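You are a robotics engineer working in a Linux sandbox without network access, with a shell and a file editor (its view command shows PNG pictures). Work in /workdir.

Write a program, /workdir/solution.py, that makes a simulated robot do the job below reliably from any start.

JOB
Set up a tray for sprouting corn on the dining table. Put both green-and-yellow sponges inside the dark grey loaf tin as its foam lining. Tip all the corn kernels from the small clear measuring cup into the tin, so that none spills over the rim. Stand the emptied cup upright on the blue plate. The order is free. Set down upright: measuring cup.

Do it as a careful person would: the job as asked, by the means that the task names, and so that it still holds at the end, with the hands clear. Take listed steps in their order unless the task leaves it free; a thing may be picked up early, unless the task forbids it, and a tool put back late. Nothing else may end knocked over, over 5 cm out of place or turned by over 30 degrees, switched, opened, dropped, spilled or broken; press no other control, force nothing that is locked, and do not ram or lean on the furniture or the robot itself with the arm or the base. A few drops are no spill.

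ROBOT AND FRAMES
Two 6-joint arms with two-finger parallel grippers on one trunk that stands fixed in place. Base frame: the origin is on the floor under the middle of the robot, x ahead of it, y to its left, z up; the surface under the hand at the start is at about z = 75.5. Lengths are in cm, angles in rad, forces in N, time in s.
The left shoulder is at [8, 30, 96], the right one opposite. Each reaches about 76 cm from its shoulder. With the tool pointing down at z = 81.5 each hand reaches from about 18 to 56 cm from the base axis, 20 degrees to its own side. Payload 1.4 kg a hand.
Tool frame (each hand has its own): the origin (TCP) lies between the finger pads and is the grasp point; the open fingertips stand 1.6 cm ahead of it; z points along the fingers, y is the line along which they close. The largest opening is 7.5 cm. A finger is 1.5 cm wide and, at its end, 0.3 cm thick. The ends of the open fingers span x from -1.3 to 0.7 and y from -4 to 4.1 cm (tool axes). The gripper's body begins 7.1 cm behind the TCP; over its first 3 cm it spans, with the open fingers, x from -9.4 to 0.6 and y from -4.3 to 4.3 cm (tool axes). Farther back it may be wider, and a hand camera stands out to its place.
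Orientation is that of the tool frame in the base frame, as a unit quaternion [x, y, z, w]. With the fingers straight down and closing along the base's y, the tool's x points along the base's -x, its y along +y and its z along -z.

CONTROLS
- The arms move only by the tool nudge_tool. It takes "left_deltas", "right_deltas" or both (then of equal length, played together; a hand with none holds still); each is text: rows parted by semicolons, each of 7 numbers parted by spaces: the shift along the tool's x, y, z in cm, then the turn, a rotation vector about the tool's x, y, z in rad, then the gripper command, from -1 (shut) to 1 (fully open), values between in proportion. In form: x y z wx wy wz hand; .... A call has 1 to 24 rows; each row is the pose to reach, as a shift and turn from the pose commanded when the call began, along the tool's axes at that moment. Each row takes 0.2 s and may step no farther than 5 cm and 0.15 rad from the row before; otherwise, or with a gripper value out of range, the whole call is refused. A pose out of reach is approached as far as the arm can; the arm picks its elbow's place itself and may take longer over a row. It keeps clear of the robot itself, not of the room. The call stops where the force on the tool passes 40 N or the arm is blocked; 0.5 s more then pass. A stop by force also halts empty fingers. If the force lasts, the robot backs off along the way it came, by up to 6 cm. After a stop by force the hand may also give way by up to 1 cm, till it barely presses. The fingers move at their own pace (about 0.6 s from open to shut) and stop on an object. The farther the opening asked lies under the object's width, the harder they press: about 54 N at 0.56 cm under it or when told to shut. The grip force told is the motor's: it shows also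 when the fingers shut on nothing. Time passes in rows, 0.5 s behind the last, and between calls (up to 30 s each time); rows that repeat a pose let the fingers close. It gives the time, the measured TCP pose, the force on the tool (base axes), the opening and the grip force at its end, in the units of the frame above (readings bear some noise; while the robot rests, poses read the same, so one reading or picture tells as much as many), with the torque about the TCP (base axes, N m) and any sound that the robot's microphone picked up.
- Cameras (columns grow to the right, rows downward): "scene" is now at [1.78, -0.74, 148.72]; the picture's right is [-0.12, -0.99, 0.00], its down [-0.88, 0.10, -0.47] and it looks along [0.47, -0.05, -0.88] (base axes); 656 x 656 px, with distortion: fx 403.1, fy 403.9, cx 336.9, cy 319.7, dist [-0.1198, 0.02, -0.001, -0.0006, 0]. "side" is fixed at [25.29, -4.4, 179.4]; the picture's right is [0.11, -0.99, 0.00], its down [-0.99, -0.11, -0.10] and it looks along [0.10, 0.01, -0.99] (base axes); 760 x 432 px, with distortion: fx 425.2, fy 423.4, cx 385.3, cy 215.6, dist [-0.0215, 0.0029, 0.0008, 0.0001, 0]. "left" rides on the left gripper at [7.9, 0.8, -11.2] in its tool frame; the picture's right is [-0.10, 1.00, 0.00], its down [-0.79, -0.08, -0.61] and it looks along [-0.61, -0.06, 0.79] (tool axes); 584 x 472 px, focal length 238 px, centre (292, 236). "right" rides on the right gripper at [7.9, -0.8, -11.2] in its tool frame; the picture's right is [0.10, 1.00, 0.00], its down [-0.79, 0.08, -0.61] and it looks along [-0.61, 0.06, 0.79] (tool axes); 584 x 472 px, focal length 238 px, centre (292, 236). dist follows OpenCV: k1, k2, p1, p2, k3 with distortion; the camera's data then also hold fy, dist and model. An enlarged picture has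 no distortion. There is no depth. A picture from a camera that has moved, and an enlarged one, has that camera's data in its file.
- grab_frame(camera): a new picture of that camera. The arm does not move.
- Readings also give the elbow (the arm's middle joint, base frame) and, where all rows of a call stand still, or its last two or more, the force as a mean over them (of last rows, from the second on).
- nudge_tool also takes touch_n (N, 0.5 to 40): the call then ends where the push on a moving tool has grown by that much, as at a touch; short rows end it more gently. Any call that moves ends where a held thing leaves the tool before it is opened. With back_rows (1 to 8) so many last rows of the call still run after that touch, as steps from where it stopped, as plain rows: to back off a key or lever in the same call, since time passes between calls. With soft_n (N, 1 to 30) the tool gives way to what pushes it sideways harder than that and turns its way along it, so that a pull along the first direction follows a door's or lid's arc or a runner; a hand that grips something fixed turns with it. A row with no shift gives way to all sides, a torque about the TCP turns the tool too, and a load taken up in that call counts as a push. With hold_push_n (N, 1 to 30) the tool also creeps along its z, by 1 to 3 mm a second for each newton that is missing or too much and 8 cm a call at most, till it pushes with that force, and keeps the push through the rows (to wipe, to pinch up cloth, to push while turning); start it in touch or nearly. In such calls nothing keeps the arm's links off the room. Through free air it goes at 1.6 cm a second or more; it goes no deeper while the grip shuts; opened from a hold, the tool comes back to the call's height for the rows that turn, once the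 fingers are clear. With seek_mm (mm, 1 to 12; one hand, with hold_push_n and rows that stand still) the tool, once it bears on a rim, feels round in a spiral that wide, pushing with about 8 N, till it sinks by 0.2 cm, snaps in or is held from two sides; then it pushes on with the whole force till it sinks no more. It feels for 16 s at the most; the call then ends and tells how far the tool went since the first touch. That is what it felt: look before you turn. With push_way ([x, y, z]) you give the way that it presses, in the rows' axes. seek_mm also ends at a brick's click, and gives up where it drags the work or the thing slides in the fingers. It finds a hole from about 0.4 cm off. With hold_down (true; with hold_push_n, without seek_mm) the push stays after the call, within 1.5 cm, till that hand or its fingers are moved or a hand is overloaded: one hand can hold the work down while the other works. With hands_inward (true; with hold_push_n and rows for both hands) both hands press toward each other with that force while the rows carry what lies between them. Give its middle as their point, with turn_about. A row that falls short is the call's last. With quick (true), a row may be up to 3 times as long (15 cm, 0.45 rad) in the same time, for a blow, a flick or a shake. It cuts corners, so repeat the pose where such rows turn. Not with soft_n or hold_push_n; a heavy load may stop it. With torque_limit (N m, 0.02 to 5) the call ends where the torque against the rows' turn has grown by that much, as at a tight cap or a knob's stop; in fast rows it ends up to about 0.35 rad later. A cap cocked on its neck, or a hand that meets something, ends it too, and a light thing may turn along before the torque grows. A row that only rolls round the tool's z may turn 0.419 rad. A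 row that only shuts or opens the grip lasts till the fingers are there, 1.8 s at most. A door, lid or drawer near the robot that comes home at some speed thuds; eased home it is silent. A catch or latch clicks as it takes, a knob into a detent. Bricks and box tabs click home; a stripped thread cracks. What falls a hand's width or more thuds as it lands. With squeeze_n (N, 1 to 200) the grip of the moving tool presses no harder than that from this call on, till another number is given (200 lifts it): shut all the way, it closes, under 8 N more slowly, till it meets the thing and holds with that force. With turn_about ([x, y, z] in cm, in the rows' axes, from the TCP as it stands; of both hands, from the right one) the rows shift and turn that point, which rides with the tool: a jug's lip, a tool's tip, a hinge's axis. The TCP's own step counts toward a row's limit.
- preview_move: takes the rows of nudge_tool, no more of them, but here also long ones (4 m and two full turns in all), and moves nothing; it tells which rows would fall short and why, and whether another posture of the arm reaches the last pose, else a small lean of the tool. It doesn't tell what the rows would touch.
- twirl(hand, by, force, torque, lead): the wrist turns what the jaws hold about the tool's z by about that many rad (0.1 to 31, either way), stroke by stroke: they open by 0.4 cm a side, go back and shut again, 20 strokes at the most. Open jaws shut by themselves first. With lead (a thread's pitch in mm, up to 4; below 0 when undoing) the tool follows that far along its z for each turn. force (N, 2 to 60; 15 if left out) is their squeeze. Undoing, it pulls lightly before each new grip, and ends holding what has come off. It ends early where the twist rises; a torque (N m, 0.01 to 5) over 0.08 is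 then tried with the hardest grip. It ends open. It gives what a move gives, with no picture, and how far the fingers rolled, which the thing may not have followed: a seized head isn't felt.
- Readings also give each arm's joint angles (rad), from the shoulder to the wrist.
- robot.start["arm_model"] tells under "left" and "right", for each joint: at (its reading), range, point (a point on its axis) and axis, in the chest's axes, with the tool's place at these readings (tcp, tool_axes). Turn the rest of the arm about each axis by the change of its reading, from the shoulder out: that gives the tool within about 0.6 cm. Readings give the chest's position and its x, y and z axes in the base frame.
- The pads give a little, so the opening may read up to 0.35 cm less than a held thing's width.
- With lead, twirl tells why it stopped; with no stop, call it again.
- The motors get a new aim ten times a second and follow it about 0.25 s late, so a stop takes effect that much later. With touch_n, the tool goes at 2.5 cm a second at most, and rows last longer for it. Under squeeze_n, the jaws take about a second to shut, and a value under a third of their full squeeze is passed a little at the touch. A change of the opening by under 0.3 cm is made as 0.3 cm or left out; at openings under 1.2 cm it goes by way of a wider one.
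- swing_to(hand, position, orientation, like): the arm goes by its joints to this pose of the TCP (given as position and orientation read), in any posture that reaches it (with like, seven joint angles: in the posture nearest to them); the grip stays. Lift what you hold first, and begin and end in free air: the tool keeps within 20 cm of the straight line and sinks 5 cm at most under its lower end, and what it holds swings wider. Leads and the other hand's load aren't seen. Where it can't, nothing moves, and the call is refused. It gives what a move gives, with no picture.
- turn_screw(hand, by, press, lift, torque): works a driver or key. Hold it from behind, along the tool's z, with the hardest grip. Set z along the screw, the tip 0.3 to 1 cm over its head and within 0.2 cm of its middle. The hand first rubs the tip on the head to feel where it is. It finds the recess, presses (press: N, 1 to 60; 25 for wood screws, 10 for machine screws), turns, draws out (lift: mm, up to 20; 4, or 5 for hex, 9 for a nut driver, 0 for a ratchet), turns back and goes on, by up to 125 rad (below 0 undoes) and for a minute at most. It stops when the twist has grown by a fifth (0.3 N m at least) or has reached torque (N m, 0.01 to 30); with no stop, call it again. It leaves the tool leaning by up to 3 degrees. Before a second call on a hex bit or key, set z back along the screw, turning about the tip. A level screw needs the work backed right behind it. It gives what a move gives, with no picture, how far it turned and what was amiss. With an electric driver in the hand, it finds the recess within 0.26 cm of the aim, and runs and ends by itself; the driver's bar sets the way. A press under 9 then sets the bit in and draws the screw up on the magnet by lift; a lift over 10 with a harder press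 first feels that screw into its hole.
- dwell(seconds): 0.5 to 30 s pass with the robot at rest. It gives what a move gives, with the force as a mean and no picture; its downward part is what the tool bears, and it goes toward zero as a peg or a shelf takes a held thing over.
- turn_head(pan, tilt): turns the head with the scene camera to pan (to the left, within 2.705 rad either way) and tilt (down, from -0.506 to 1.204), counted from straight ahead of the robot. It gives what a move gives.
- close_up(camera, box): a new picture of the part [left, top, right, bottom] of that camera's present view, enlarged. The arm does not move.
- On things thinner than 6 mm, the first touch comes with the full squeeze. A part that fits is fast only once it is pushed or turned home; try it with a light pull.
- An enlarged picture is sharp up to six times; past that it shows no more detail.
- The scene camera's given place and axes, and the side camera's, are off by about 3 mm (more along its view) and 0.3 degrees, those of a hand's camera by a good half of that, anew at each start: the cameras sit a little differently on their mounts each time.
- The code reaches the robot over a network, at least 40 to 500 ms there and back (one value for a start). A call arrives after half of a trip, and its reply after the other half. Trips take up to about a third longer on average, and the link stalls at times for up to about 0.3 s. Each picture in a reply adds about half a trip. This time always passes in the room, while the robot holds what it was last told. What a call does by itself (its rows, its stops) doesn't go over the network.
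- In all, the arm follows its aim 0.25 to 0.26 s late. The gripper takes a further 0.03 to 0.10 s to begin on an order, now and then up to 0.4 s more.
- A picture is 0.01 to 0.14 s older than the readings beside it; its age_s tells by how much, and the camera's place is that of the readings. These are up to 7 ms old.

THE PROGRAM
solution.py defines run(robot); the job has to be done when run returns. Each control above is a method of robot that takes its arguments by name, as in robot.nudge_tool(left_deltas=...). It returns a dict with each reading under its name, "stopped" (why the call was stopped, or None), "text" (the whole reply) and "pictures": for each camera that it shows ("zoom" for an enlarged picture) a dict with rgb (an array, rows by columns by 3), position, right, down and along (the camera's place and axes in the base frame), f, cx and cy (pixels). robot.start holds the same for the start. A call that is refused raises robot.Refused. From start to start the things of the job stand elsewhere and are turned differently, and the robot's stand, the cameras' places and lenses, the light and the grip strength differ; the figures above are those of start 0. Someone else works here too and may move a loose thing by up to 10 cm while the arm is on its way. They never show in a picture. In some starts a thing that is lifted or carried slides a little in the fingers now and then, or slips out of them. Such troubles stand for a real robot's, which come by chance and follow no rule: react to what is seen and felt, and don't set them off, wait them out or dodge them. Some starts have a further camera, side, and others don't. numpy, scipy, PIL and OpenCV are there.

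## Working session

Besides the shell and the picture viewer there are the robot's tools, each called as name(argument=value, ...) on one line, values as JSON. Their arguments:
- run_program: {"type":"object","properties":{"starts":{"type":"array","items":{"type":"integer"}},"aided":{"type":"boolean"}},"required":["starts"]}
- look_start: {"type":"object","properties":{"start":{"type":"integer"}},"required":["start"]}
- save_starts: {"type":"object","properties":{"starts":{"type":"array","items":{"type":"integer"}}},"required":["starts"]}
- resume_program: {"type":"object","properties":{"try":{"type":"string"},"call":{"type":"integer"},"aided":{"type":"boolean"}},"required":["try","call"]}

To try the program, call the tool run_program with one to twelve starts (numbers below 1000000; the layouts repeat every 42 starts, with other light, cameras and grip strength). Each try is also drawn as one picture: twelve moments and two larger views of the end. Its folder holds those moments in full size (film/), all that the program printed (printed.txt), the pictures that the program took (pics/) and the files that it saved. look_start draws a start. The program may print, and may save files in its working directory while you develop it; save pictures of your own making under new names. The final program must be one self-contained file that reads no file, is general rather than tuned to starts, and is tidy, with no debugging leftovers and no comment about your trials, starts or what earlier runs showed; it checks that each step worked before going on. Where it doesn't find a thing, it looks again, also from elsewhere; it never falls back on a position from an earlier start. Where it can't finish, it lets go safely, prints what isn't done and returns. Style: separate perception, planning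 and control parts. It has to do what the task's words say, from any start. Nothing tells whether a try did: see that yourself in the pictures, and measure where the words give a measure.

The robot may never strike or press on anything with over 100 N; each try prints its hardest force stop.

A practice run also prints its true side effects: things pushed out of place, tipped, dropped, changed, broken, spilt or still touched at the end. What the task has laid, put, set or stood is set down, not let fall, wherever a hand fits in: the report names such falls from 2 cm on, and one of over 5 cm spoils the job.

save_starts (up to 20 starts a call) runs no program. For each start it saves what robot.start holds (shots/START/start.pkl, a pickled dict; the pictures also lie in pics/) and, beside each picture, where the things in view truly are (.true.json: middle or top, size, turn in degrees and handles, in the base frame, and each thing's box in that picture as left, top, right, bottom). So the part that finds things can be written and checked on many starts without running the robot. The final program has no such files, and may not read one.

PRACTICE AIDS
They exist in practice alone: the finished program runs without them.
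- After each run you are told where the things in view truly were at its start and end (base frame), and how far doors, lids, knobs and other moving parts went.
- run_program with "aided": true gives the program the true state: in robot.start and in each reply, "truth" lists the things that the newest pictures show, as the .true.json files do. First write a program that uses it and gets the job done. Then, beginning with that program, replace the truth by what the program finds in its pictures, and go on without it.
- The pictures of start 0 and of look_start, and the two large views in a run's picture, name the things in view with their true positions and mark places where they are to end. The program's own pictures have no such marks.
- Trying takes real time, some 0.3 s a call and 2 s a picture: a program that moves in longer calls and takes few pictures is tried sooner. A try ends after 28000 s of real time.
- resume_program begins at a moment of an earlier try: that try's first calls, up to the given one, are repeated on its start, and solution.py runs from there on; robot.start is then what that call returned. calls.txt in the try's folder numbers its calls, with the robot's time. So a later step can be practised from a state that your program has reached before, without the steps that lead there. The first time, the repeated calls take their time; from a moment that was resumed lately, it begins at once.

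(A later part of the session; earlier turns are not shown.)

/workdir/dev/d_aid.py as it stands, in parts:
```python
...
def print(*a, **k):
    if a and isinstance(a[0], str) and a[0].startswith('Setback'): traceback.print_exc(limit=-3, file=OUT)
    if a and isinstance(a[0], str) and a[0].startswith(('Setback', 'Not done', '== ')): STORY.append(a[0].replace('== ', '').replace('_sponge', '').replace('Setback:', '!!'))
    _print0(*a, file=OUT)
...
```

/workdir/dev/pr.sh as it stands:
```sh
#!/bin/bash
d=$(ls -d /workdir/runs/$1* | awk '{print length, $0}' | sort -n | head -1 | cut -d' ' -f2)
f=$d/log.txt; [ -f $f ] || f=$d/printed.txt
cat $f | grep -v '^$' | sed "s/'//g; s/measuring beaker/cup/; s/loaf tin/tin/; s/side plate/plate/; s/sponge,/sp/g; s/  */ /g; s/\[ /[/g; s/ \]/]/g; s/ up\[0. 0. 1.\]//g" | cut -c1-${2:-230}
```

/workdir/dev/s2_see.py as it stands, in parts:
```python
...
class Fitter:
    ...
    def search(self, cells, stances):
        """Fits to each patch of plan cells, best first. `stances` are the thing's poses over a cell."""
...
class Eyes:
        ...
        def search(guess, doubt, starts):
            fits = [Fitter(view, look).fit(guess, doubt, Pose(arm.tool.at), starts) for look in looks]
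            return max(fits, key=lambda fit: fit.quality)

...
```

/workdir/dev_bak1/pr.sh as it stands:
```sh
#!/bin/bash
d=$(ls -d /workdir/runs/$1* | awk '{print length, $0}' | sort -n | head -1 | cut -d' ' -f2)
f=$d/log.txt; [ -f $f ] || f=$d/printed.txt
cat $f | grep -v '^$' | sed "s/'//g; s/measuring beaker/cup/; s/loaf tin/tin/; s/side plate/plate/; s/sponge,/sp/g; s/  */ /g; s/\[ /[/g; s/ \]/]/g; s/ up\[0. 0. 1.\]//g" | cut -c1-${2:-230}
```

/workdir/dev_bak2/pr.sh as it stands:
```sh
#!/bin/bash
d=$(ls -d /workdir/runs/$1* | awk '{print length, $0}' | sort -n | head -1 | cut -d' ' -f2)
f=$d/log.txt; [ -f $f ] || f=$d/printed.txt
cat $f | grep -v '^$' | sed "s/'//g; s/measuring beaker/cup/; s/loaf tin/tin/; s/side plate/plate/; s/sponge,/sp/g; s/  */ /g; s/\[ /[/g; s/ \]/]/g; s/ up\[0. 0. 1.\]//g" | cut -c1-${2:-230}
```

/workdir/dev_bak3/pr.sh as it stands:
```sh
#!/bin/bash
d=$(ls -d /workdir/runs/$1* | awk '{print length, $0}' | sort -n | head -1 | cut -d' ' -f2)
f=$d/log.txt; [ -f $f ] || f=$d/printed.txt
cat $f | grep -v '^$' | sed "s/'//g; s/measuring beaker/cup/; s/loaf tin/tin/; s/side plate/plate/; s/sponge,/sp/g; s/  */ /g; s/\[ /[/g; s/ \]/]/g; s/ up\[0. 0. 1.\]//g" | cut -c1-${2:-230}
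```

```bash
cd /workdir/dev; cat > mv.sh <<'E'
#!/bin/bash
# lines round the first change of the tin's true place
./pr.sh $1 400 | python3 -c "
import sys,re
L=[l.rstrip() for l in sys.stdin]; p=None
for i,l in enumerate(L):
    m=re.search(r'\(${2:-tin}, \[(.*?)\]',l)
    if m:
        c=[float(x) for x in m.group(1).split(',')]
        if p and abs(c[0]-p[0])+abs(c[1]-p[1])>0.5:
            print('-----',p,c)
            for x in L[max(i-${3:-6},0):i+${4:-4}]:
                if 'zoom' not in x and ' fits' not in x: print(x[:150] if not x.startswith(' shot') else x[:30])
        p=c
"
E
chmod +x mv.sh; ./mv.sh 035_start76 tin 6 30;  ./mv.sh 035_start73; ./pr.sh 035_start79 170 | grep -B32 -A3 "^Traceback" | grep -v "fits\|zoom"
```

```text
----- [57.0, -24.0, 79.0] [57.8, -15.6, 79.0]
 -> held_sponge (0.1s) [0.4 0. 1.32] yaw0 up[-0.61 0. -0.79]
 shot 14 scene tin [(sp [52.4,
 shot 15 right tin [(sp [52.4,
 -> tin (0.2s) seen [57.13 -24.1 76.1] yaw-1 up[-0.02 -0.02 1.] upright [56.79 -24.39 75.97] shift [-0.02 0.37 0.47] moved False
 t37.3 right n4 at[52.35 -24.79 87.04] off[-0.01 -0.03 -0.29] [-0.6 0.2 0.2] F[8.5 -0.9 -0.2] w4.89 gf5.3 room0.34
 shot 16 right held_sponge [(s
 -> held_sponge (0.1s) [0.48 -0. 1.13] yaw-0 up[-0.61 0. -0.79]
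 shot 17 scene tin [(sp [52.2,
 -> tin (0.1s) seen [57.52 -16.21 75.5] yaw3 upright [57.52 -16.21 75.5] shift [0.72 8.55 0.] moved True
 t39.2 right n3 at[52.13 -24.81 88.62] off[-0.22 -0.02 -0.92] [-0. 0.8 0.] F[0.8 -0.1 -1.8] w4.89 gf4.2 room0.25
 t41.7 right n6 at[53.05 -16.71 90.02] off[-0.1 0.04 0.54] [0.2 -0.4 0.3] F[-1.5 -0.8 0.5] w4.89 gf5.0 room0.28
 shot 18 right held_sponge [(s
 -> held_sponge (0.1s) [0.32 -0. 1.23] yaw0 up[-0.61 0. -0.79]
 shot 19 scene tin [(sp [53.1,
 shot 20 right tin [(sp [53.1,
 -> tin (0.2s) seen [57.97 -15.53 76.11] yaw2 up[-0.02 0. 1.] upright [57.66 -15.48 76.01] shift [0.14 0.74 0.51] moved False
 t44.0 right n4 at[53.45 -16.27 87.48] off[0.07 -0.06 0.24] [0.2 -0.1 0.3] F[5.8 0.2 1.5] w4.89 gf5.0 room0.41
 shot 21 right held_sponge [(s
 -> held_sponge (0.1s) [0.3 -0. 1.28] yaw0 up[-0.61 0. -0.79]
 shot 22 scene tin [(sp [53.5,
 shot 23 right tin [(sp [53.5,
 -> tin (0.3s) seen [57.85 -15.54 76.17] yaw3 up[-0.02 -0. 1.] upright [57.65 -15.58 76.09] shift [0.12 0.63 0.59] moved False
 t46.2 right n3 at[53.15 -16.32 86.11] off[-0.06 -0.06 -0.24] [-0.2 0.4 0.1] F[-0.3 -0.7 0.3] w4.89 gf5.1 room0.45
 shot 24 right held_sponge [(s
 -> held_sponge (0.1s) [0.24 -0. 1.33] yaw0 up[-0.61 0. -0.79]
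 shot 25 scene tin [(sp [53.1,
 shot 26 right tin [(sp [53.1,
----- [57.8, -15.6, 79.0] [57.0, -15.3, 79.0]
 shot 42 right sponge [(sp [53
 -> sponge (0.1s) seen [78.6 -32.63 77.77] yaw3 up[0. 0.03 1.] upright [78.61 -32.56 77.76] shift [0.28 0.77 0.66] moved False
 t120.0 right n18 at[68.82 -34.61 80.2] off[1.55 0.65 2.25] [0.2 -5.1 0.6] F[6.2 0.9 0.] w0.0 gf38.7 room0.31
 t121.9 right n6 at[68.65 -34.48 85.61] off[-0.17 0.13 -1.09] [0. 0.8 0.2] F[0.1 -0.2 -2.4] w0.0 gf38.3 room0.31
 t127.3 right n30 at[32.95 -44.57 132.6] off[0.25 -0.07 -0.04] [-0.4 0.2 0.1] F[1. 1.2 -2.3] w0.0 gf38.5 room0.72
 t129.2 right n6 at[27.66 -44.72 133.08] off[0.19 -0.04 -0.] [-0.5 0.1 0.1] F[0.7 0.5 -0.5] w0.0 gf38.9 room0.64
 shot 43 scene survey [(sp [52
 -> survey (0.8s) tin [56.72 -16. 75.5] yaw2 | plate [32.11 -13.73 75.5] yaw0 | cup [36.91 -33.27 75.5] yaw-0 corn True | sp [52.13 -16.29 77.8] yaw93
== take_sponge ([68.89 -35.73 77.1] yaw6, [65.91 -36.05 78.31] yaw-174 up[0.64 0.07 -0.77])
 t132.2 right n1 at[27.65 -44.72 133.09] off[0.18 -0.04 0.01] [-0.3 -0.1 0.1] F[-0.1 -0.3 -0.7] w7.46 gf0.0 room0.64
 t136.7 right n19 at[65.72 -36.03 85.18] off[-0.19 0.02 0.37] [-0.1 -0.1 0.1] F[-12.9 1.2 0.3] w7.46 gf0.0 room0.83
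 shot 47 right sponge [(sp [52
 -> sponge (0.1s) seen [69.24 -34.99 77.82] yaw6 up[-0.02 -0.01 1.] upright [69.07 -35.09 77.72] shift [0.18 0.64 0.62] moved False
 t138.9 right n6 at[66.34 -35.65 82.17] off[0.06 -0.21 0.8] [-0.6 -0.4 0.] F[-10.3 0.5 1.7] w7.46 gf0.1 room0.99
 shot 48 right sponge [(sp [52
 -> sponge (0.1s) seen [69.24 -34.83 77.66] yaw6 up[-0.03 -0.01 1.] upright [69.1 -34.89 77.57] shift [0.21 0.84 0.47] moved False
 t140.4 right n3 at[66.28 -35.31 81.64] off[0.22 -0.3 0.86] [-0.7 -0.5 -0.] F[7.2 -1. 0.3] w7.46 gf0.1 room1.06
 shot 49 right sponge [(sp [52
 -> sponge (0.1s) seen [69.25 -34.83 77.71] yaw6 up[-0.03 -0.01 1.] upright [69.11 -34.88 77.6] shift [0.22 0.85 0.5] moved False
 t142.2 right n4 at[66.14 -35.12 80.1] off[0.23 -0.21 0.95] [-0.5 -0.6 -0.] F[0.2 0. 2.8] w7.46 gf0.0 room1.04
 shot 50 right sponge [(sp [52
 -> sponge (0.1s) seen [69.24 -34.85 77.62] yaw6 up[-0.04 -0.01 1.] upright [69.14 -34.88 77.49] shift [0.25 0.84 0.39] moved False
 t143.9 right n4 at[66.14 -35.11 78.64] off[0.22 -0.13 0.89] [-0.4 -0.3 0.1] F[-2.2 0.9 2.2] w7.46 gf0.1 room1.02
 shot 51 right sponge [(sp [52
 -> sponge (0.1s) seen [69.15 -34.91 77.62] yaw6 up[-0.05 -0.01 1.] upright [69.1 -34.92 77.48] shift [0.21 0.81 0.38] moved False
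 t145.3 right n1 at[66.29 -35.13 78.68] off[0.37 -0.15 0.93] [-0.6 -0.8 0.2] F[0.1 -0.6 2.9] w5.02 gf4.5 room1.02
 t147.1 right n6 at[66.02 -35.04 87.05] off[-0.27 0.09 -1.63] [0.1 1.6 -0.1] F[-9. 0.5 -2.6] w5.02 gf3.4 room0.80
 shot 52 right held_sponge [(s
 -> held_sponge (0.1s) [-1.78 -0. 3.01] yaw-180 up[-0.63 0. -0.77]
== lay_sponge ([-1.78 -0. 3.01] yaw-180 up[-0.63 0. -0.77])
 t152.6 right n21 at[58.65 -15.83 91.62] off[0.06 0.1 0.41] [0.2 -0.5 0.2] F[-7.5 -2. -1.9] w5.02 gf3.6 room0.16
 shot 53 right held_sponge [(s
----- [46.4, 35.2, 79.0] [45.9, 37.2, 79.0]
 t158.2 left n1 at[51.58 16.42 81.38] off[0.05 -0.11 0.32] [-0.5 -0.5 -0.] F[-1.2 1.1 0.8] w4.85 gf12.8 room0.29
 t160.2 left n6 at[51.36 16.52 89.75] off[-0.22 0.1 -1.13] [0.8 1.3 -0.] F[-0.6 0.4 -2.5] w4.87 gf14.0 room0.30
== pour ([-0.3 0. 5.3] yaw180 up[0.84 0. -0.54])
 shot 54 left held_cup [(sp [4
 -> held_cup (0.3s) [4.28 -0. 3.14] yaw180 up[-0.84 0. -0.54]
 t164.0 left n10 at[45.58 31.94 89.95] off[-0.17 -0.25 -0.35] [0.1 0.7 -0.] F[4. -3.1 -2.1] w4.87 gf14.2 room0.31
 shot 55 scene tin [(sp [46.6,
 -> tin (0.1s) seen [45.52 37.15 75.5] yaw100 upright [45.52 37.15 75.5] shift [-0.56 2.04 0.] moved True
 shot 56 left held_cup [(sp [4
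 t53.6 left n5 at[45.98 33.98 84.51] off[0.15 0.01 0.49] [-0.2 -0.4 -0.5] F[-2.8 -0.3 2.] w4.92 gf4.3 room1.12
 t55.8 left n6 at[45.65 33.96 80.47] off[0.12 0.09 0.57] [-0. -0.7 0.] F[0.4 0.8 1.9] w4.92 gf4.4 room1.10
== release_sponge ([0.38 0. 1.57] yaw180 up[-0.3 0. -0.95])
 t57.1 left n2 at[45.57 33.9 80.31] off[0.04 0.03 0.41] [0. -0.4 -0.1] F[-2.6 0. 1.4] w4.92 gf3.9 room1.10
 t58.6 left n1 at[45.57 33.9 80.3] off[0.04 0.03 0.4] [0. -0.4 -0.2] F[-2.2 -0.2 2.2] w7.0 gf0.1 room1.10
 t60.4 left n4 at[45.25 33.93 81.34] off[-0.32 0.03 -0.76] [-0.2 1.2 0.2] F[-0.9 0.1 -2.5] w7.0 gf0.2 room1.12
 t61.7 left n1 at[45.3 33.91 81.47] off[-0.27 0.01 -0.63] [-0.1 0.9 0.1] F[0.5 0.3 -1.9] w7.49 gf0.0 room1.12
 t64.3 left n8 at[44.99 33.84 87.72] off[-0.31 -0.07 -0.75] [-0.1 0.7 0.1] F[3.5 0.9 -1.9] w7.49 gf0.0 room0.91
 shot 21 left sponge_in_hand [(sp [45.4, 33.8, 78.1], 79.7, 180), (tin, [45.4, 37.9, 79.0], 0, -90.0), (sp [52.2, 58.0, 77.1], 78.7, 135), (cup, [49.1, 19.7, 79.3], 0, 46
 -> sponge_in_hand (0.0s) False
 t69.4 left n16 at[27.74 44.48 133.09] off[0.28 -0.19 0.03] [0.4 0.2 -0.5] F[2.2 -2. -2.3] w7.49 gf0.0 room0.64
 shot 22 scene survey [(sp [45.4, 33.8, 78.1], 79.7, 180), (tin, [45.4, 37.9, 79.0], 0, -90.0), (sp [52.2, 58.0, 77.1], 78.7, 135), (cup, [49.1, 19.7, 79.3], 0, 46.0), (p
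 -> survey (1.3s) tin [45.39 38.33 75.5] yaw89 | plate [31.8 11.19 75.5] yaw0 | cup [49.09 19.99 75.5] yaw0 corn True | sp [52.02 58.35 77.1] yaw135 | sp [45.71 34.32 77.
== take_sponge ([52.02 58.35 77.1] yaw135, [52.02 58.35 78.47] yaw131 up[0.5 -0.41 -0.76])
 t81.8 left n26 at[52.03 58.56 89.77] off[-0.34 -0.07 0.39] [0.8 -0.1 0.1] F[-9.5 -9.5 -2.3] w7.49 gf0.0 room0.44
 t83.2 left n2 at[51.86 58.33 85.36] off[-0.16 -0.02 0.39] [0.7 -0.4 0.] F[-0.1 -0.7 1.1] w7.49 gf0.1 room0.40
 shot 26 left sponge [(sp [45.4, 33.8, 78.1], 79.7, 180), (tin, [45.4, 37.9, 79.0], 0, -90.0), (sp [52.2, 58.0, 77.1], 78.7, 135), (cup, [49.1, 19.7, 79.3], 0, 46.0), (pl
 -> sponge (0.1s) seen [52.41 59.36 77.91] yaw135 up[-0.03 -0.03 1.] upright [52.18 59.11 77.87] shift [0.15 0.76 0.77] moved False
 t86.2 left n6 at[52.45 58.95 81.82] off[0.11 -0.18 0.17] [0.2 0. -0.] F[1.4 1.6 0.5] w7.49 gf0.1 room0.55
 shot 27 left sponge [(sp [45.4, 33.8, 78.1], 79.7, 180), (tin, [45.4, 37.9, 79.0], 0, -90.0), (sp [52.2, 58.0, 77.1], 78.7, 135), (cup, [49.1, 19.7, 79.3], 0, 46.0), (pl
 -> sponge (0.1s) seen [52.31 59.35 77.79] yaw136 up[-0.04 -0.03 1.] upright [52.15 59.22 77.78] shift [0.13 0.87 0.68] moved False
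 t88.9 left n4 at[52.01 59.15 80.4] off[-0.03 -0.26 0.21] [-0.4 0.3 -0.] F[-6.6 -7.6 1.6] w7.49 gf0.0 room0.61
 shot 28 left sponge [(sp [45.4, 33.8, 78.1], 79.7, 180), (tin, [45.4, 37.9, 79.0], 0, -90.0), (sp [52.0, 57.8, 77.5], 79.5, 135), (cup, [49.1, 19.7, 79.3], 0, 46.0), (pl
 -> sponge (0.5s) seen [52.07 59.1 78.06] yaw136 up[-0.15 -0.14 0.98] upright [51.72 58.78 78.1] shift [-0.31 0.43 1.] moved False
 t92.6 left n8 at[51.68 58.76 78.91] off[-0.07 -0.28 -0.35] [-1.4 0.6 -0.2] F[3. 4.2 -1.1] w7.49 gf0.1 room0.62
 shot 29 left sponge [(sp [45.4, 33.8, 78.1], 79.7, 180), (tin, [45.4, 37.9, 79.0], 0, -90.0), (sp [50.7, 56.4, 78.8], 82.0, -47), (cup, [49.1, 19.7, 79.3], 0, 46.0), (pl
 -> sponge (0.4s) None
 t95.1 left n1 at[51.51 58.74 78.69] off[-0.24 -0.3 -0.57] [-1.2 0.4 -0.2] F[3. 2.9 -1.3] w5.02 gf0.0 room0.62
 t97.3 left n6 at[51.28 58.61 87.48] off[-0.23 -0.13 -1.21] [-0.6 1. -0.] F[-4.6 -5.3 -1.9] w5.02 gf0.2 room0.61
Traceback (most recent call last):
 File "solution.py", line 1985, in f
 r = f0(self, *a, **k)
 File "solution.py", line 1794, in take_sponge
```

```bash
cd /workdir/dev; ls; wc -l s*.py; cat build.sh; ls /workdir | head -80
```

```text
build.sh
d_aid.py
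d_collect.py
d_drag.py
d_head.py
d_push.py
d_rel.py
d_sab.py
d_swing.py
e1.py
e2.py
e3.py
e4.py
e5.py
e6.py
e7.py
e8.py
ed.py
ex1.py
ex2.py
exlib.py
kin.py
lg.py
mont.py
mv.sh
offline.py
p_geom.py
pm.py
pr.sh
replay.py
s0_head.py
s1_geom.py
s2_old.py
s2_see.py
s3_plan.py
s4_ctl.py
s5_job.py
st.sh
sv.py
t10.py
t11.py
t12.py
t13.py
t14.py
t15.py
t16.py
t16b.py
t17.py
t18.py
t19.py
t20.py
t21.py
t22.py
t23.py
t24.py
t25.py
t26.py
t27.py
t28.py
t3.py
t30.py
t31.py
t32.py
t33.py
t34.py
t35.py
t36.py
t37.py
t38.py
t39.py
t4.py
t40.py
t41.py
t42.py
t43.py
t44.py
t45.py
t46.py
t47.py
t5.py
t6.py
t7.py
t8.py
t9.py
tab.py
tab2.py
    16 s0_head.py
   339 s1_geom.py
   182 s2_old.py
   580 s2_see.py
   492 s3_plan.py
   166 s4_ctl.py
   336 s5_job.py
     6 sv.py
  2117 total
#!/bin/bash
cd /workdir/dev
{ cat s0_head.py; echo; cat s1_geom.py; echo; echo; cat s2_see.py s3_plan.py s4_ctl.py s5_job.py "$@"; } > /workdir/solution.py
python3 -m py_compile /workdir/solution.py && wc -l /workdir/solution.py
__pycache__
dev
dev_bak1
dev_bak2
dev_bak3
pics
runs
shots
solution.py
start0
```

```bash
cd /workdir/dev; cat s4_ctl.py s5_job.py
```

```text
# ======================================================================================
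# Control
# ======================================================================================

class Setback(Exception):
    """A step did not work out; the job looks again and plans anew."""


def difference(goal, pose):
    """The shift and turn, in base axes, that lead from a pose to a goal."""
    return np.r_[goal.at - pose.at, Rotation.from_matrix(goal.axes @ pose.axes.T).as_rotvec()]


def legs(path, step, turn):
    """The lengths of a path's legs, in rows of at most `step` cm and `turn` rad."""
    turns = Rotation.from_matrix(path.axes)
    return np.maximum(np.linalg.norm(np.diff(path.at, axis=0), axis=1) / step, (turns[1:] * turns[:-1].inv()).magnitude() / turn)


def poses_along(path, lengths, shares):
    """The poses at the given shares of a path whose legs have these lengths."""
    progress = np.r_[0.0, np.cumsum(lengths + 1e-6)]
    stops = np.minimum(shares, 1.0) * progress[-1]
    at = np.stack([np.interp(stops, progress, values) for values in path.at.T], -1)
    return Pose(at, Slerp(progress, Rotation.from_matrix(path.axes))(stops).as_matrix())


def rows_along(chain, path, step, turn):
    """Poses along a path, one for each row: within reach, slow near full stretch, and eased at both ends."""
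    lengths = legs(path, step, turn)
    q = chain.attainable(poses_along(path, lengths, np.linspace(0, 1, 2 + int(8 * lengths.sum()))))
    path = chain.tool(q)
    lengths = np.maximum(legs(path, step, turn), np.abs(np.diff(q, axis=0)).max(1) / (1.3 * turn))
    lengths *= np.maximum(0.7 / chain.bend(q[1:]), 1.0)
    rows = np.arange(np.ceil(lengths.sum() + 1.6))
    speeds = np.minimum(np.minimum(rows, rows[::-1]) + 1, 2.5)
    return poses_along(path, lengths, np.cumsum(speeds) / speeds.sum())


class Arm:
    """Drives one arm. `tool` is where the hand is read to be, `aim` where it has been told to be."""
    FAST, STEADY, SLOW, POURING = (4.5, 0.12), (2.5, 0.1), (1.0, 0.05), (1.0, 0.035)   # cm and rad a row
    MOST_OFFSET = np.array([2.0, 2.0, 2.5, 0.08, 0.08, 0.08])

    def __init__(self, robot, side):
        self.robot, self.side = robot, side
        self.chain = Chain(side, robot.start["arm_model"][side], np.array(robot.start["chest position"], float))
        self.planner = Planner(self.chain)
        self.read(robot.start)
        self.aim, self.jaws, self.parked = self.tool, 1.0, False
        self.adrift = False                               # after a stop, the aim is known only roughly
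        self.taken_at, self.laden_hull = None, None       # of the last thing taken

    def read(self, reply):
        def value(name):
            return np.array(reply[f"{self.side}_{name}"], float)

        self.tool = Pose(value("position"), Rotation.from_quat(value("orientation")).as_matrix())
        self.q = value("joint angles")
        self.opening, self.squeeze = float(value("gripper_width")), float(value("gripper_force"))

    def _play(self, poses, **options):
        """Run the first of the poses as the rows of one call; tells the poses that are left and whether it was cut short."""
        local = self.aim.inv() @ poses[:24]
        rows = np.c_[local.at, Rotation.from_matrix(local.axes).as_rotvec(), np.full(len(local), self.jaws)]
        jumps = np.flatnonzero(np.linalg.norm(np.diff(rows[:, 3:6], axis=0), axis=1) > 0.148)
        count = jumps[0] + 1 if len(jumps) else len(rows)
        text = "; ".join(" ".join(f"{value:.4f}" for value in row) for row in rows[:count])
        try:
            reply = self.robot.nudge_tool(**{f"{self.side}_deltas": text}, **options)
        except self.robot.Refused as refusal:
            raise Setback(f"a move was refused: {refusal}") from refusal
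        self.read(reply)
        stop = reply["stopped"]
        self.aim, self.adrift = (self.tool, True) if stop else (poses[count - 1], self.adrift)
        if stop and not ("held thing" in stop and self.holds_something):
            raise Setback(f"the {self.side} arm was stopped: {stop}")
        done = np.linalg.norm(poses.at[:count] - self.tool.at, axis=1).argmin() + 1 if stop else count
        return poses[done:], bool(stop)

    def move(self, *parts, pace=STEADY):
        """Command the hand through poses or stacks of poses."""
        poses, afresh = Pose.chain(parts), True
        while len(poses):
            poses, afresh = self._play(rows_along(self.chain, Pose.chain([self.aim, poses]), *pace) if afresh else poses)

    def track(self, *parts, pace=STEADY):
        """Like move, but making up for the sag and lag that the hand has now."""
        offset = np.clip(difference(self.aim, self.tool), -self.MOST_OFFSET, self.MOST_OFFSET)
        path = Pose.chain(parts)
        self.move(Pose(path.at + offset[:3], Rotation.from_rotvec(offset[3:]).as_matrix() @ path.axes), pace=pace)

    def settle(self, goal, tries=1):
        """Bring the hand slowly to a pose by its readings."""
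        for _ in range(tries):
            self.track(goal, pace=self.SLOW)
            if alike(goal, self.tool, 0.4, 0.05):
                break

    @property
    def borne(self):
        """How far the hand stays above its aim."""
        return self.tool.at[2] - self.aim.at[2]

    def lower_to_rest(self, depth):
        """Lower the hand till its load is borne and it stays behind, then ease off; tells whether that came to pass."""
        lag = max(self.borne, 0.3)
        for _ in range(int(np.ceil(depth / 0.8))):
            self.move(self.aim.moved(-0.8 * UP), pace=self.SLOW)
            pressed = self.borne - lag
            if pressed > 0.9:
                self.move(self.aim.moved(pressed * UP), pace=self.SLOW)
                return True
        return False

    def set_jaws(self, opening, squeeze=None):
        jaws = 2.0 * opening / OPENING - 1.0
        if jaws != self.jaws:
            self.jaws = jaws
            self._play(self.aim[None], **({} if squeeze is None else {"squeeze_n": squeeze}))

    def take(self, laden_hull, opening, squeeze=None):
        self.taken_at, self.laden_hull = self.tool, laden_hull
        self.set_jaws(opening, squeeze)

    @property
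    def holds_something(self):
        return self.jaws < 0.5 and self.opening > 1.5 and self.squeeze > 1.0

    def lift_load(self):
        """Raise what is held above the things on the table, and right it as it stood when it was taken."""
        self.rise(max(self.taken_at.at[2] + TIN_HEIGHT + 4.0 - self.tool.at[2], 3.0))
        leaning = self.tool.axes @ self.taken_at.axes.T @ UP
        turn = unit(np.cross(leaning, UP)) * np.arccos(np.clip(leaning[2], -1.0, 1.0))
        self.move(Pose(self.aim.at, Rotation.from_rotvec(turn).as_matrix() @ self.aim.axes))

    def wait(self, seconds):
        self.read(self.robot.dwell(seconds=seconds))

    def rise(self, height, pace=STEADY):
        self.move(self.planner.raised(self.tool, height), pace=pace)

    def travel(self, world, goal, hull, pace=FAST):
        """Go to a tool pose through free air."""
        way = self.planner.route(world, self.q, self.chain.joints(goal)[0], hull)
        self.move(self.chain.tool(way[:-1]), goal, pace=pace)
        self.parked = False

    def fold(self):
        """From the start, draw the hand in and fold the arm up in its own plane."""
        way = np.concatenate([np.linspace(self.q, TUCK, 8)[1:], np.linspace(TUCK, REST, 8)[1:]])
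        self.move(self.chain.tool(way), pace=self.FAST)
        self.parked = True

    def park(self, world):
        rest = self.chain.tool(REST)
        if not self.parked:
            self.travel(world, rest, hand_hull(self.opening))
            self.parked = True
        if self.adrift:
            with suppress(self.robot.Refused):
                self.read(self.robot.swing_to(hand=self.side, position=rest.at.tolist(), like=REST.tolist(),
                                              orientation=Rotation.from_matrix(rest.axes).as_quat().tolist()))
                self.aim, self.adrift = rest, False


# ======================================================================================
# The job
# ======================================================================================

SPONGE_PINCH = 5.0        # opening of the jaws
CUP_SQUEEZE = 15.0        # N


def expect(value, complaint):
    if value is None or value is False:
        raise Setback(complaint)
    return value


def in_place(sighting, name):
    expect(sighting is not None and not sighting.moved, f"{name} is not where it was")
    return sighting


class Job:
    def __init__(self, robot):
        self.arms = {side: Arm(robot, side) for side in ("left", "right")}
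        self.planners = {side: arm.planner for side, arm in self.arms.items()}
        self.eyes = Eyes(robot, list(self.arms.values()))
        self.world = World()
        self.slides = 0       # since a sponge was last carried
        self.lining = ()      # the sponges' poses in the tin, once corn lies on them

    def do(self):
        """Survey the table and do the next step, till all is done or the tries for it are used up."""
        tries = {self.topple_sponge: 5, self.advance_sponge: 14, self.empty_cup: 5}
        for arm in self.arms.values():
            arm.fold()
        for _ in range(sum(tries.values()) + 3):
            try:
                self.survey()
                step = next((step for step in self.open_steps() if tries[step]), None)
                if step is None:
                    break
                tries[step] -= 1
                step()
            except (Setback, ValueError, cv2.error) as why:
                print(f"Setback: {why}.")
                self.let_go()
        for shortcoming in self.shortcomings():
            print(f"Not done: {shortcoming}.")

    def loose_sponges(self):
        """The flat sponges that are not in the tin, the nearest first."""
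        loose = [s for s in self.world.sponges if lies_flat(s) and not self.world.in_tin(s)]
        return sorted(loose, key=lambda s: min(p.distance(s.at) for p in self.planners.values()))

    def cup_is_done(self):
        return self.world.on_plate(self.world.cup) and not self.world.corn

    def open_steps(self):
        if self.world.tin and not all(map(lies_flat, self.world.sponges)):
            yield self.topple_sponge
        if self.world.tin and self.loose_sponges():
            yield self.advance_sponge
        if self.world.tin and self.world.cup and self.world.plate and not self.cup_is_done():
            yield self.empty_cup

    def shortcomings(self):
        texts = {self.topple_sponge: "a sponge does not lie flat", self.advance_sponge: "a sponge is not in the tin",
                 self.empty_cup: "the cup does not stand empty on the plate"}
        return [f"{name} was not found" for name in self.world.missing()] + [texts[step] for step in self.open_steps()]

    def survey(self):
        for arm in self.arms.values():
            arm.park(self.world)
        self.world = self.eyes.survey(self.lining)
        if self.world.tin and len(self.world.sponges) < 2:
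            self.look_round_tin()

    def look_round_tin(self):
        """Look with a hand camera for a sponge that the head cannot see."""
        arm = self.by_distance(self.world.tin.at)[0]
        arm.travel(self.world, expect(arm.planner.lookout(self.world), "no way to look round the tin"), hand_hull(arm.opening))
        self.world = self.eyes.sponges_round(arm, self.world)
        arm.park(self.world)

    def let_go(self):
        """Set down what is still held, and lift the hands clear."""
        for arm in self.arms.values():
            if not arm.parked:
                arm.planner.mishaps.append(arm.tool)
                if arm.holds_something:
                    self.put_down(arm)
                with suppress(Setback):
                    arm.rise(HOVER)

    def put_down(self, arm):
        """Stand a load on a free part of the table or, with no way to one, on what is under it."""
        level = arm.taken_at.at[2]
        with suppress(Setback):
            arm.lift_load()
            arm.track(expect(arm.planner.way_down(self.world, arm.tool, level, arm.laden_hull), "no free place"))
        with suppress(Setback):
            arm.lower_to_rest(arm.tool.at[2] - level + 3.0)
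        with suppress(Setback):
            arm.set_jaws(OPENING)

    def sight_tin(self, arm, load, last=None):
        """A sighting of the tin; where it has been moved, the world follows."""
        tin = expect(self.eyes.tin(arm, load, self.world.tin, last), "the tin is out of sight")
        if tin.moved:
            self.world = self.world.with_tin(levelled(tin.upright, TABLE))
        return tin

    def sight_plate(self, arm, load, last=None):
        plate = expect(self.eyes.plate(arm, load, self.world.plate, last), "the plate is out of sight")
        if plate.moved:
            self.world = replace(self.world, plate=levelled(plate.upright, TABLE))
        return plate

    def by_distance(self, place):
        return sorted(self.arms.values(), key=lambda arm: arm.planner.distance(place))

    # ---- sponges ----

    def topple_sponge(self):
        sponge = next(s for s in self.world.sponges if not lies_flat(s))
        side, slide = topple_plan(self.planners, self.world, sponge)
        self.slide_sponge(self.arms[side], sponge, expect(slide, "a standing sponge is out of reach"))

    def advance_sponge(self):
        """Carry a sponge into the tin, or first slide it to where it can be taken."""
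        for relief, sponge in itertools.product((0.0, 0.7, 1.4, 2.1), self.loose_sponges()):
            planners = {side: replace(p, spare=p.spare - relief) for side, p in self.planners.items()}
            side, plan = sponge_plan(planners, self.world, sponge, 0.3 + 0.4 * self.slides)
            arm = self.arms[side]
            if isinstance(plan, Slide):
                self.slides += 1
                return self.slide_sponge(arm, sponge, plan)
            if plan is not None:
                self.slides = 0
                return self.lay_sponge(arm, self.take_sponge(arm, sponge, plan))
        raise Setback("a sponge is out of reach")

    def slide_sponge(self, arm, sponge, slide):
        def sighted(last):
            seen = in_place(self.eyes.sponge(arm, sponge, last) or last, "a sponge")
            return seen, arm.planner.within_reach(seen.corrected(slide.tools))

        arm.set_jaws(0.0)
        arm.travel(self.world, slide.tools[0], hand_hull(0.0))
        seen, tools = sighted(None)
        arm.settle(tools[1].moved(0.0 if slide.from_above else 2.5 * UP), 2)
        seen, tools = sighted(seen)
        if slide.from_above:
            for _ in range(3):
                arm.track(tools[2].moved(-DRAG_DEPTH * UP), pace=arm.SLOW)
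                seen, tools = sighted(seen)
                if arm.tool.at[2] < tools.at[2, 2] - 0.1 or arm.borne > 2.0:
                    break
            ease = max(arm.borne - DRAG_DEPTH - 1.0, 0.0) * UP
            arm.move(tools[2:].moved(arm.aim.at + ease - tools.at[2]), pace=arm.SLOW)
        else:
            arm.settle(tools[1], 2)
            seen, tools = sighted(seen)
            for part in (tools[1:4], tools[4:]):
                arm.track(part, pace=arm.SLOW)
            arm.move(arm.tool.moved(1.2 * unit(tools.at[-2] - tools.at[-1])))
        arm.rise(HOVER)

    def straddle(self, arm, sponge, grip):
        """Lower the open fingers beside a sponge in stages, each only when they are seen to be in line with it."""
        heights, stage = (GRIP_DEPTH + 0.8, GRIP_DEPTH - 0.8, 0.0), 0
        seen = in_place(self.eyes.sponge(arm, sponge), "a sponge")
        for _ in range(8):
            goal = seen.corrected(grip).moved(heights[stage] * UP)
            if arm.chain.joints(goal)[1] < 0.0:
                break
            arm.settle(goal)
            seen = in_place(self.eyes.sponge(arm, sponge, seen) or (seen if stage == 2 else None), "a sponge")
            miss = (arm.tool.at - seen.corrected(grip).at) @ seen.upright.axes
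            if abs(miss[1]) > (0.3, 0.55, 0.9)[stage]:
                stage = 0
            elif stage < 2:
                stage += 1
            elif miss[2] < 0.6:
                return
        arm.planner.spare += 1.5
        raise Setback("the fingers did not get round a sponge")

    def take_sponge(self, arm, sponge, grip):
        """Lift a sponge; tells its pose in the hand."""
        held = grip.inv() @ sponge
        arm.set_jaws(OPENING)
        arm.travel(self.world, grip.moved(HOVER * UP), hand_hull(OPENING))
        self.straddle(arm, sponge, grip)
        self.world = self.world.without(sponge)
        arm.take(np.concatenate([hand_hull(SPONGE_PINCH), carried(sponge_hull(), held)]), SPONGE_PINCH)
        arm.rise(TIN_HEIGHT + 3.0)
        expect(arm.holds_something, "a sponge did not come up with the hand")
        return expect(self.eyes.held_sponge(arm, held), "a sponge is not held as it should be")

    def lay_sponge(self, arm, held):
        """Carry the held sponge into the tin, starting over where the tin is moved or the sponge slides."""
        for _ in range(4):
            tool = expect(lining_pose(self.planners, arm.side, self.world, held), "no way to lay the sponge as it is held")
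            arm.travel(self.world, arm.planner.raised(tool, TIN_HEIGHT + 3.3)[-1], arm.laden_hull, arm.STEADY)
            goal, held = self.line_up(arm, tool, held)
            if goal is not None:
                arm.settle(goal.moved((arm.tool.at[2] - goal.at[2]) / 2 * UP))
                arm.settle(goal)
                spot = tool @ held
                above_floor = spot.at[2] - half_height(spot.axes) - TABLE - TIN_FLOOR
                arm.lower_to_rest(above_floor + arm.tool.at[2] - goal.at[2] - 0.8)
                return self.release_sponge(arm, held)
            arm.rise(2.5)
        raise Setback("the tin or the sponge does not stay in place")

    def line_up(self, arm, tool, planned):
        """Bring the sponge down to the rim, in line with the spot where `tool` would lay it as planned.

        Tells the readings at which to let go, or None where that plan no longer fits, and the present hold.
        """
        spot, held, tin, low = tool @ planned, planned, None, False
        at_rim = TABLE + TIN_HEIGHT + half_height(spot.axes) - spot.at[2]
        for look in range(7):
            expect(arm.holds_something, "the sponge is not in the hand")
            held = self.eyes.held_sponge(arm, held) or held
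            tin = self.sight_tin(arm, held.outer(SPONGE_BODY), tin)
            if tin.moved or not alike(held, planned, 1.0, deg(10)):
                return None, held
            goal = tin.corrected(tool.moved(spot.at - (tool @ held).at))
            miss = np.abs((arm.tool.at - goal.at) @ self.world.tin.axes)
            if look == 6 or low and miss[0] < 0.7 and miss[1] < 0.35:
                return goal, held
            low = look % 2 == 1
            arm.settle(goal.moved((at_rim + (0.7 if low else 2.0)) * UP))

    def release_sponge(self, arm, held):
        """Open the jaws as far as the tin's walls allow while the hand rises, and see that the sponge stays behind."""
        down = arm.aim
        for twist in (0.0, 0.1, -0.1):
            arm.move(Pose(down.at, rot(Z, twist) @ down.axes), pace=arm.SLOW)
            arm.set_jaws(RELEASE_OPENING)
            arm.move(arm.tool.moved(1.8 * UP), pace=arm.SLOW)
            arm.set_jaws(OPENING)
            arm.rise(TIN_HEIGHT, arm.SLOW)
            if not self.eyes.sponge_in_hand(arm, held):
                return
        raise Setback("a sponge sticks between the fingers")

    # ---- cup ----

    def empty_cup(self):
        for arm in self.by_distance(self.world.cup.at):
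            _, grip, cup = arm.planner.best_cup_plan(self.world)
            if grip is not None:
                self.take_cup(arm, grip, cup)
                self.pour(arm, grip)
                return self.stand_cup(arm, grip)
        raise Setback("the cup is out of reach")

    def carry_plan(self, arm, plan, taken, complaint):
        """Plan the held cup's next way by the grip that it has slid to, else by the one it was taken with: grip and plan."""
        expect(arm.holds_something, "the cup is not in the hand")
        for grip in (self.eyes.held_cup(arm, taken.inv()).inv(), taken):
            found = plan(self.world, levelled(arm.tool @ grip.inv()), grip)
            if found is not None:
                return grip, *found
        raise Setback(complaint)

    def take_cup(self, arm, grip, cup):
        arm.set_jaws(OPENING)
        arm.travel(self.world, (cup @ grip).moved(9.0 * UP), hand_hull(OPENING))
        seen = in_place(self.eyes.cup(arm, cup), "the cup")
        for height in (5.0, 0.0, 0.0):
            arm.settle(seen.corrected(cup @ grip).moved(height * UP), 2)
            seen = in_place(self.eyes.cup(arm, cup, seen), "the cup")
            if np.linalg.norm(seen.corrected(cup @ grip).at - arm.tool.at) < 0.5:
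                break
        self.world = replace(self.world, cup=None)
        arm.take(arm.planner.laden_hull(grip), 0.0, CUP_SQUEEZE)
        expect(abs(arm.opening - 4.7) < 0.8, "the fingers did not shut on the cup")
        arm.rise(CARRY_HEIGHT - cup.at[2])

    def pour(self, arm, taken):
        """Tilt the cup over the tin as far as the corn stays in, see that the tin is still there, and tip it out."""
        dry = int((POUR_TILTS < deg(75)).sum())
        for _ in range(4):
            grip, way, cups = self.carry_plan(arm, arm.planner.best_pour, taken, "no way to pour")
            load = grip.inv().outer(CUP_BODY)
            arm.move(way @ grip)
            tin = self.sight_tin(arm, load)
            if tin.moved:
                continue
            tools = levelled(tin.upright, TABLE) @ self.world.tin.inv() @ cups @ grip
            arm.track(tools[:dry])
            later = self.sight_tin(arm, load)
            if not later.moved and alike(later.upright, tin.upright, 2.5, deg(12)):
                if sum(map(self.world.in_tin, self.world.sponges)) == 2:
                    self.lining = [self.world.tin.inv() @ sponge for sponge in self.world.sponges]
                return self.tip_out(arm, tools, dry)
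            arm.track(tools[:dry][::-1])
        raise Setback("the tin does not stay in place")

    @staticmethod
    def tip_out(arm, tools, dry):
        for first in range(dry, len(tools), 2):
            arm.track(tools[first:first + 2], pace=arm.POURING)
        arm.wait(0.5)
        arm.track(tools[[-2, -1, -2, -1, -1]], pace=arm.FAST)
        arm.wait(1.0)
        arm.track(tools[::-1])

    def stand_cup(self, arm, taken):
        for _ in range(4):
            grip, way, cup = self.carry_plan(arm, arm.planner.to_plate, taken, "no way to the plate")
            arm.move(way @ grip)
            if self.hover_over_plate(arm, cup, grip):
                expect(arm.lower_to_rest(4.5), "the cup did not come to rest on the plate")
                arm.set_jaws(OPENING)
                return arm.rise(9.0)
            arm.rise(CARRY_HEIGHT - (arm.tool @ grip.inv()).at[2])
        raise Setback("the plate does not stay in place")

    def hover_over_plate(self, arm, cup, grip):
        """Bring the held cup to just above its pose on the plate; tells whether the plate is still under it."""
        load = grip.inv().outer(CUP_BODY)
        plate = self.sight_plate(arm, load)
        for height, tries in ((4.0, 2), (1.3, 1)):
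            if not plate.moved:
                arm.settle(plate.corrected(cup @ grip).moved(height * UP), tries)
                plate = self.sight_plate(arm, load, plate)
        return not plate.moved and np.linalg.norm((plate.corrected(cup @ grip).at - arm.tool.at)[:2]) < 2.0


def run(robot):
    Job(robot).do()
```

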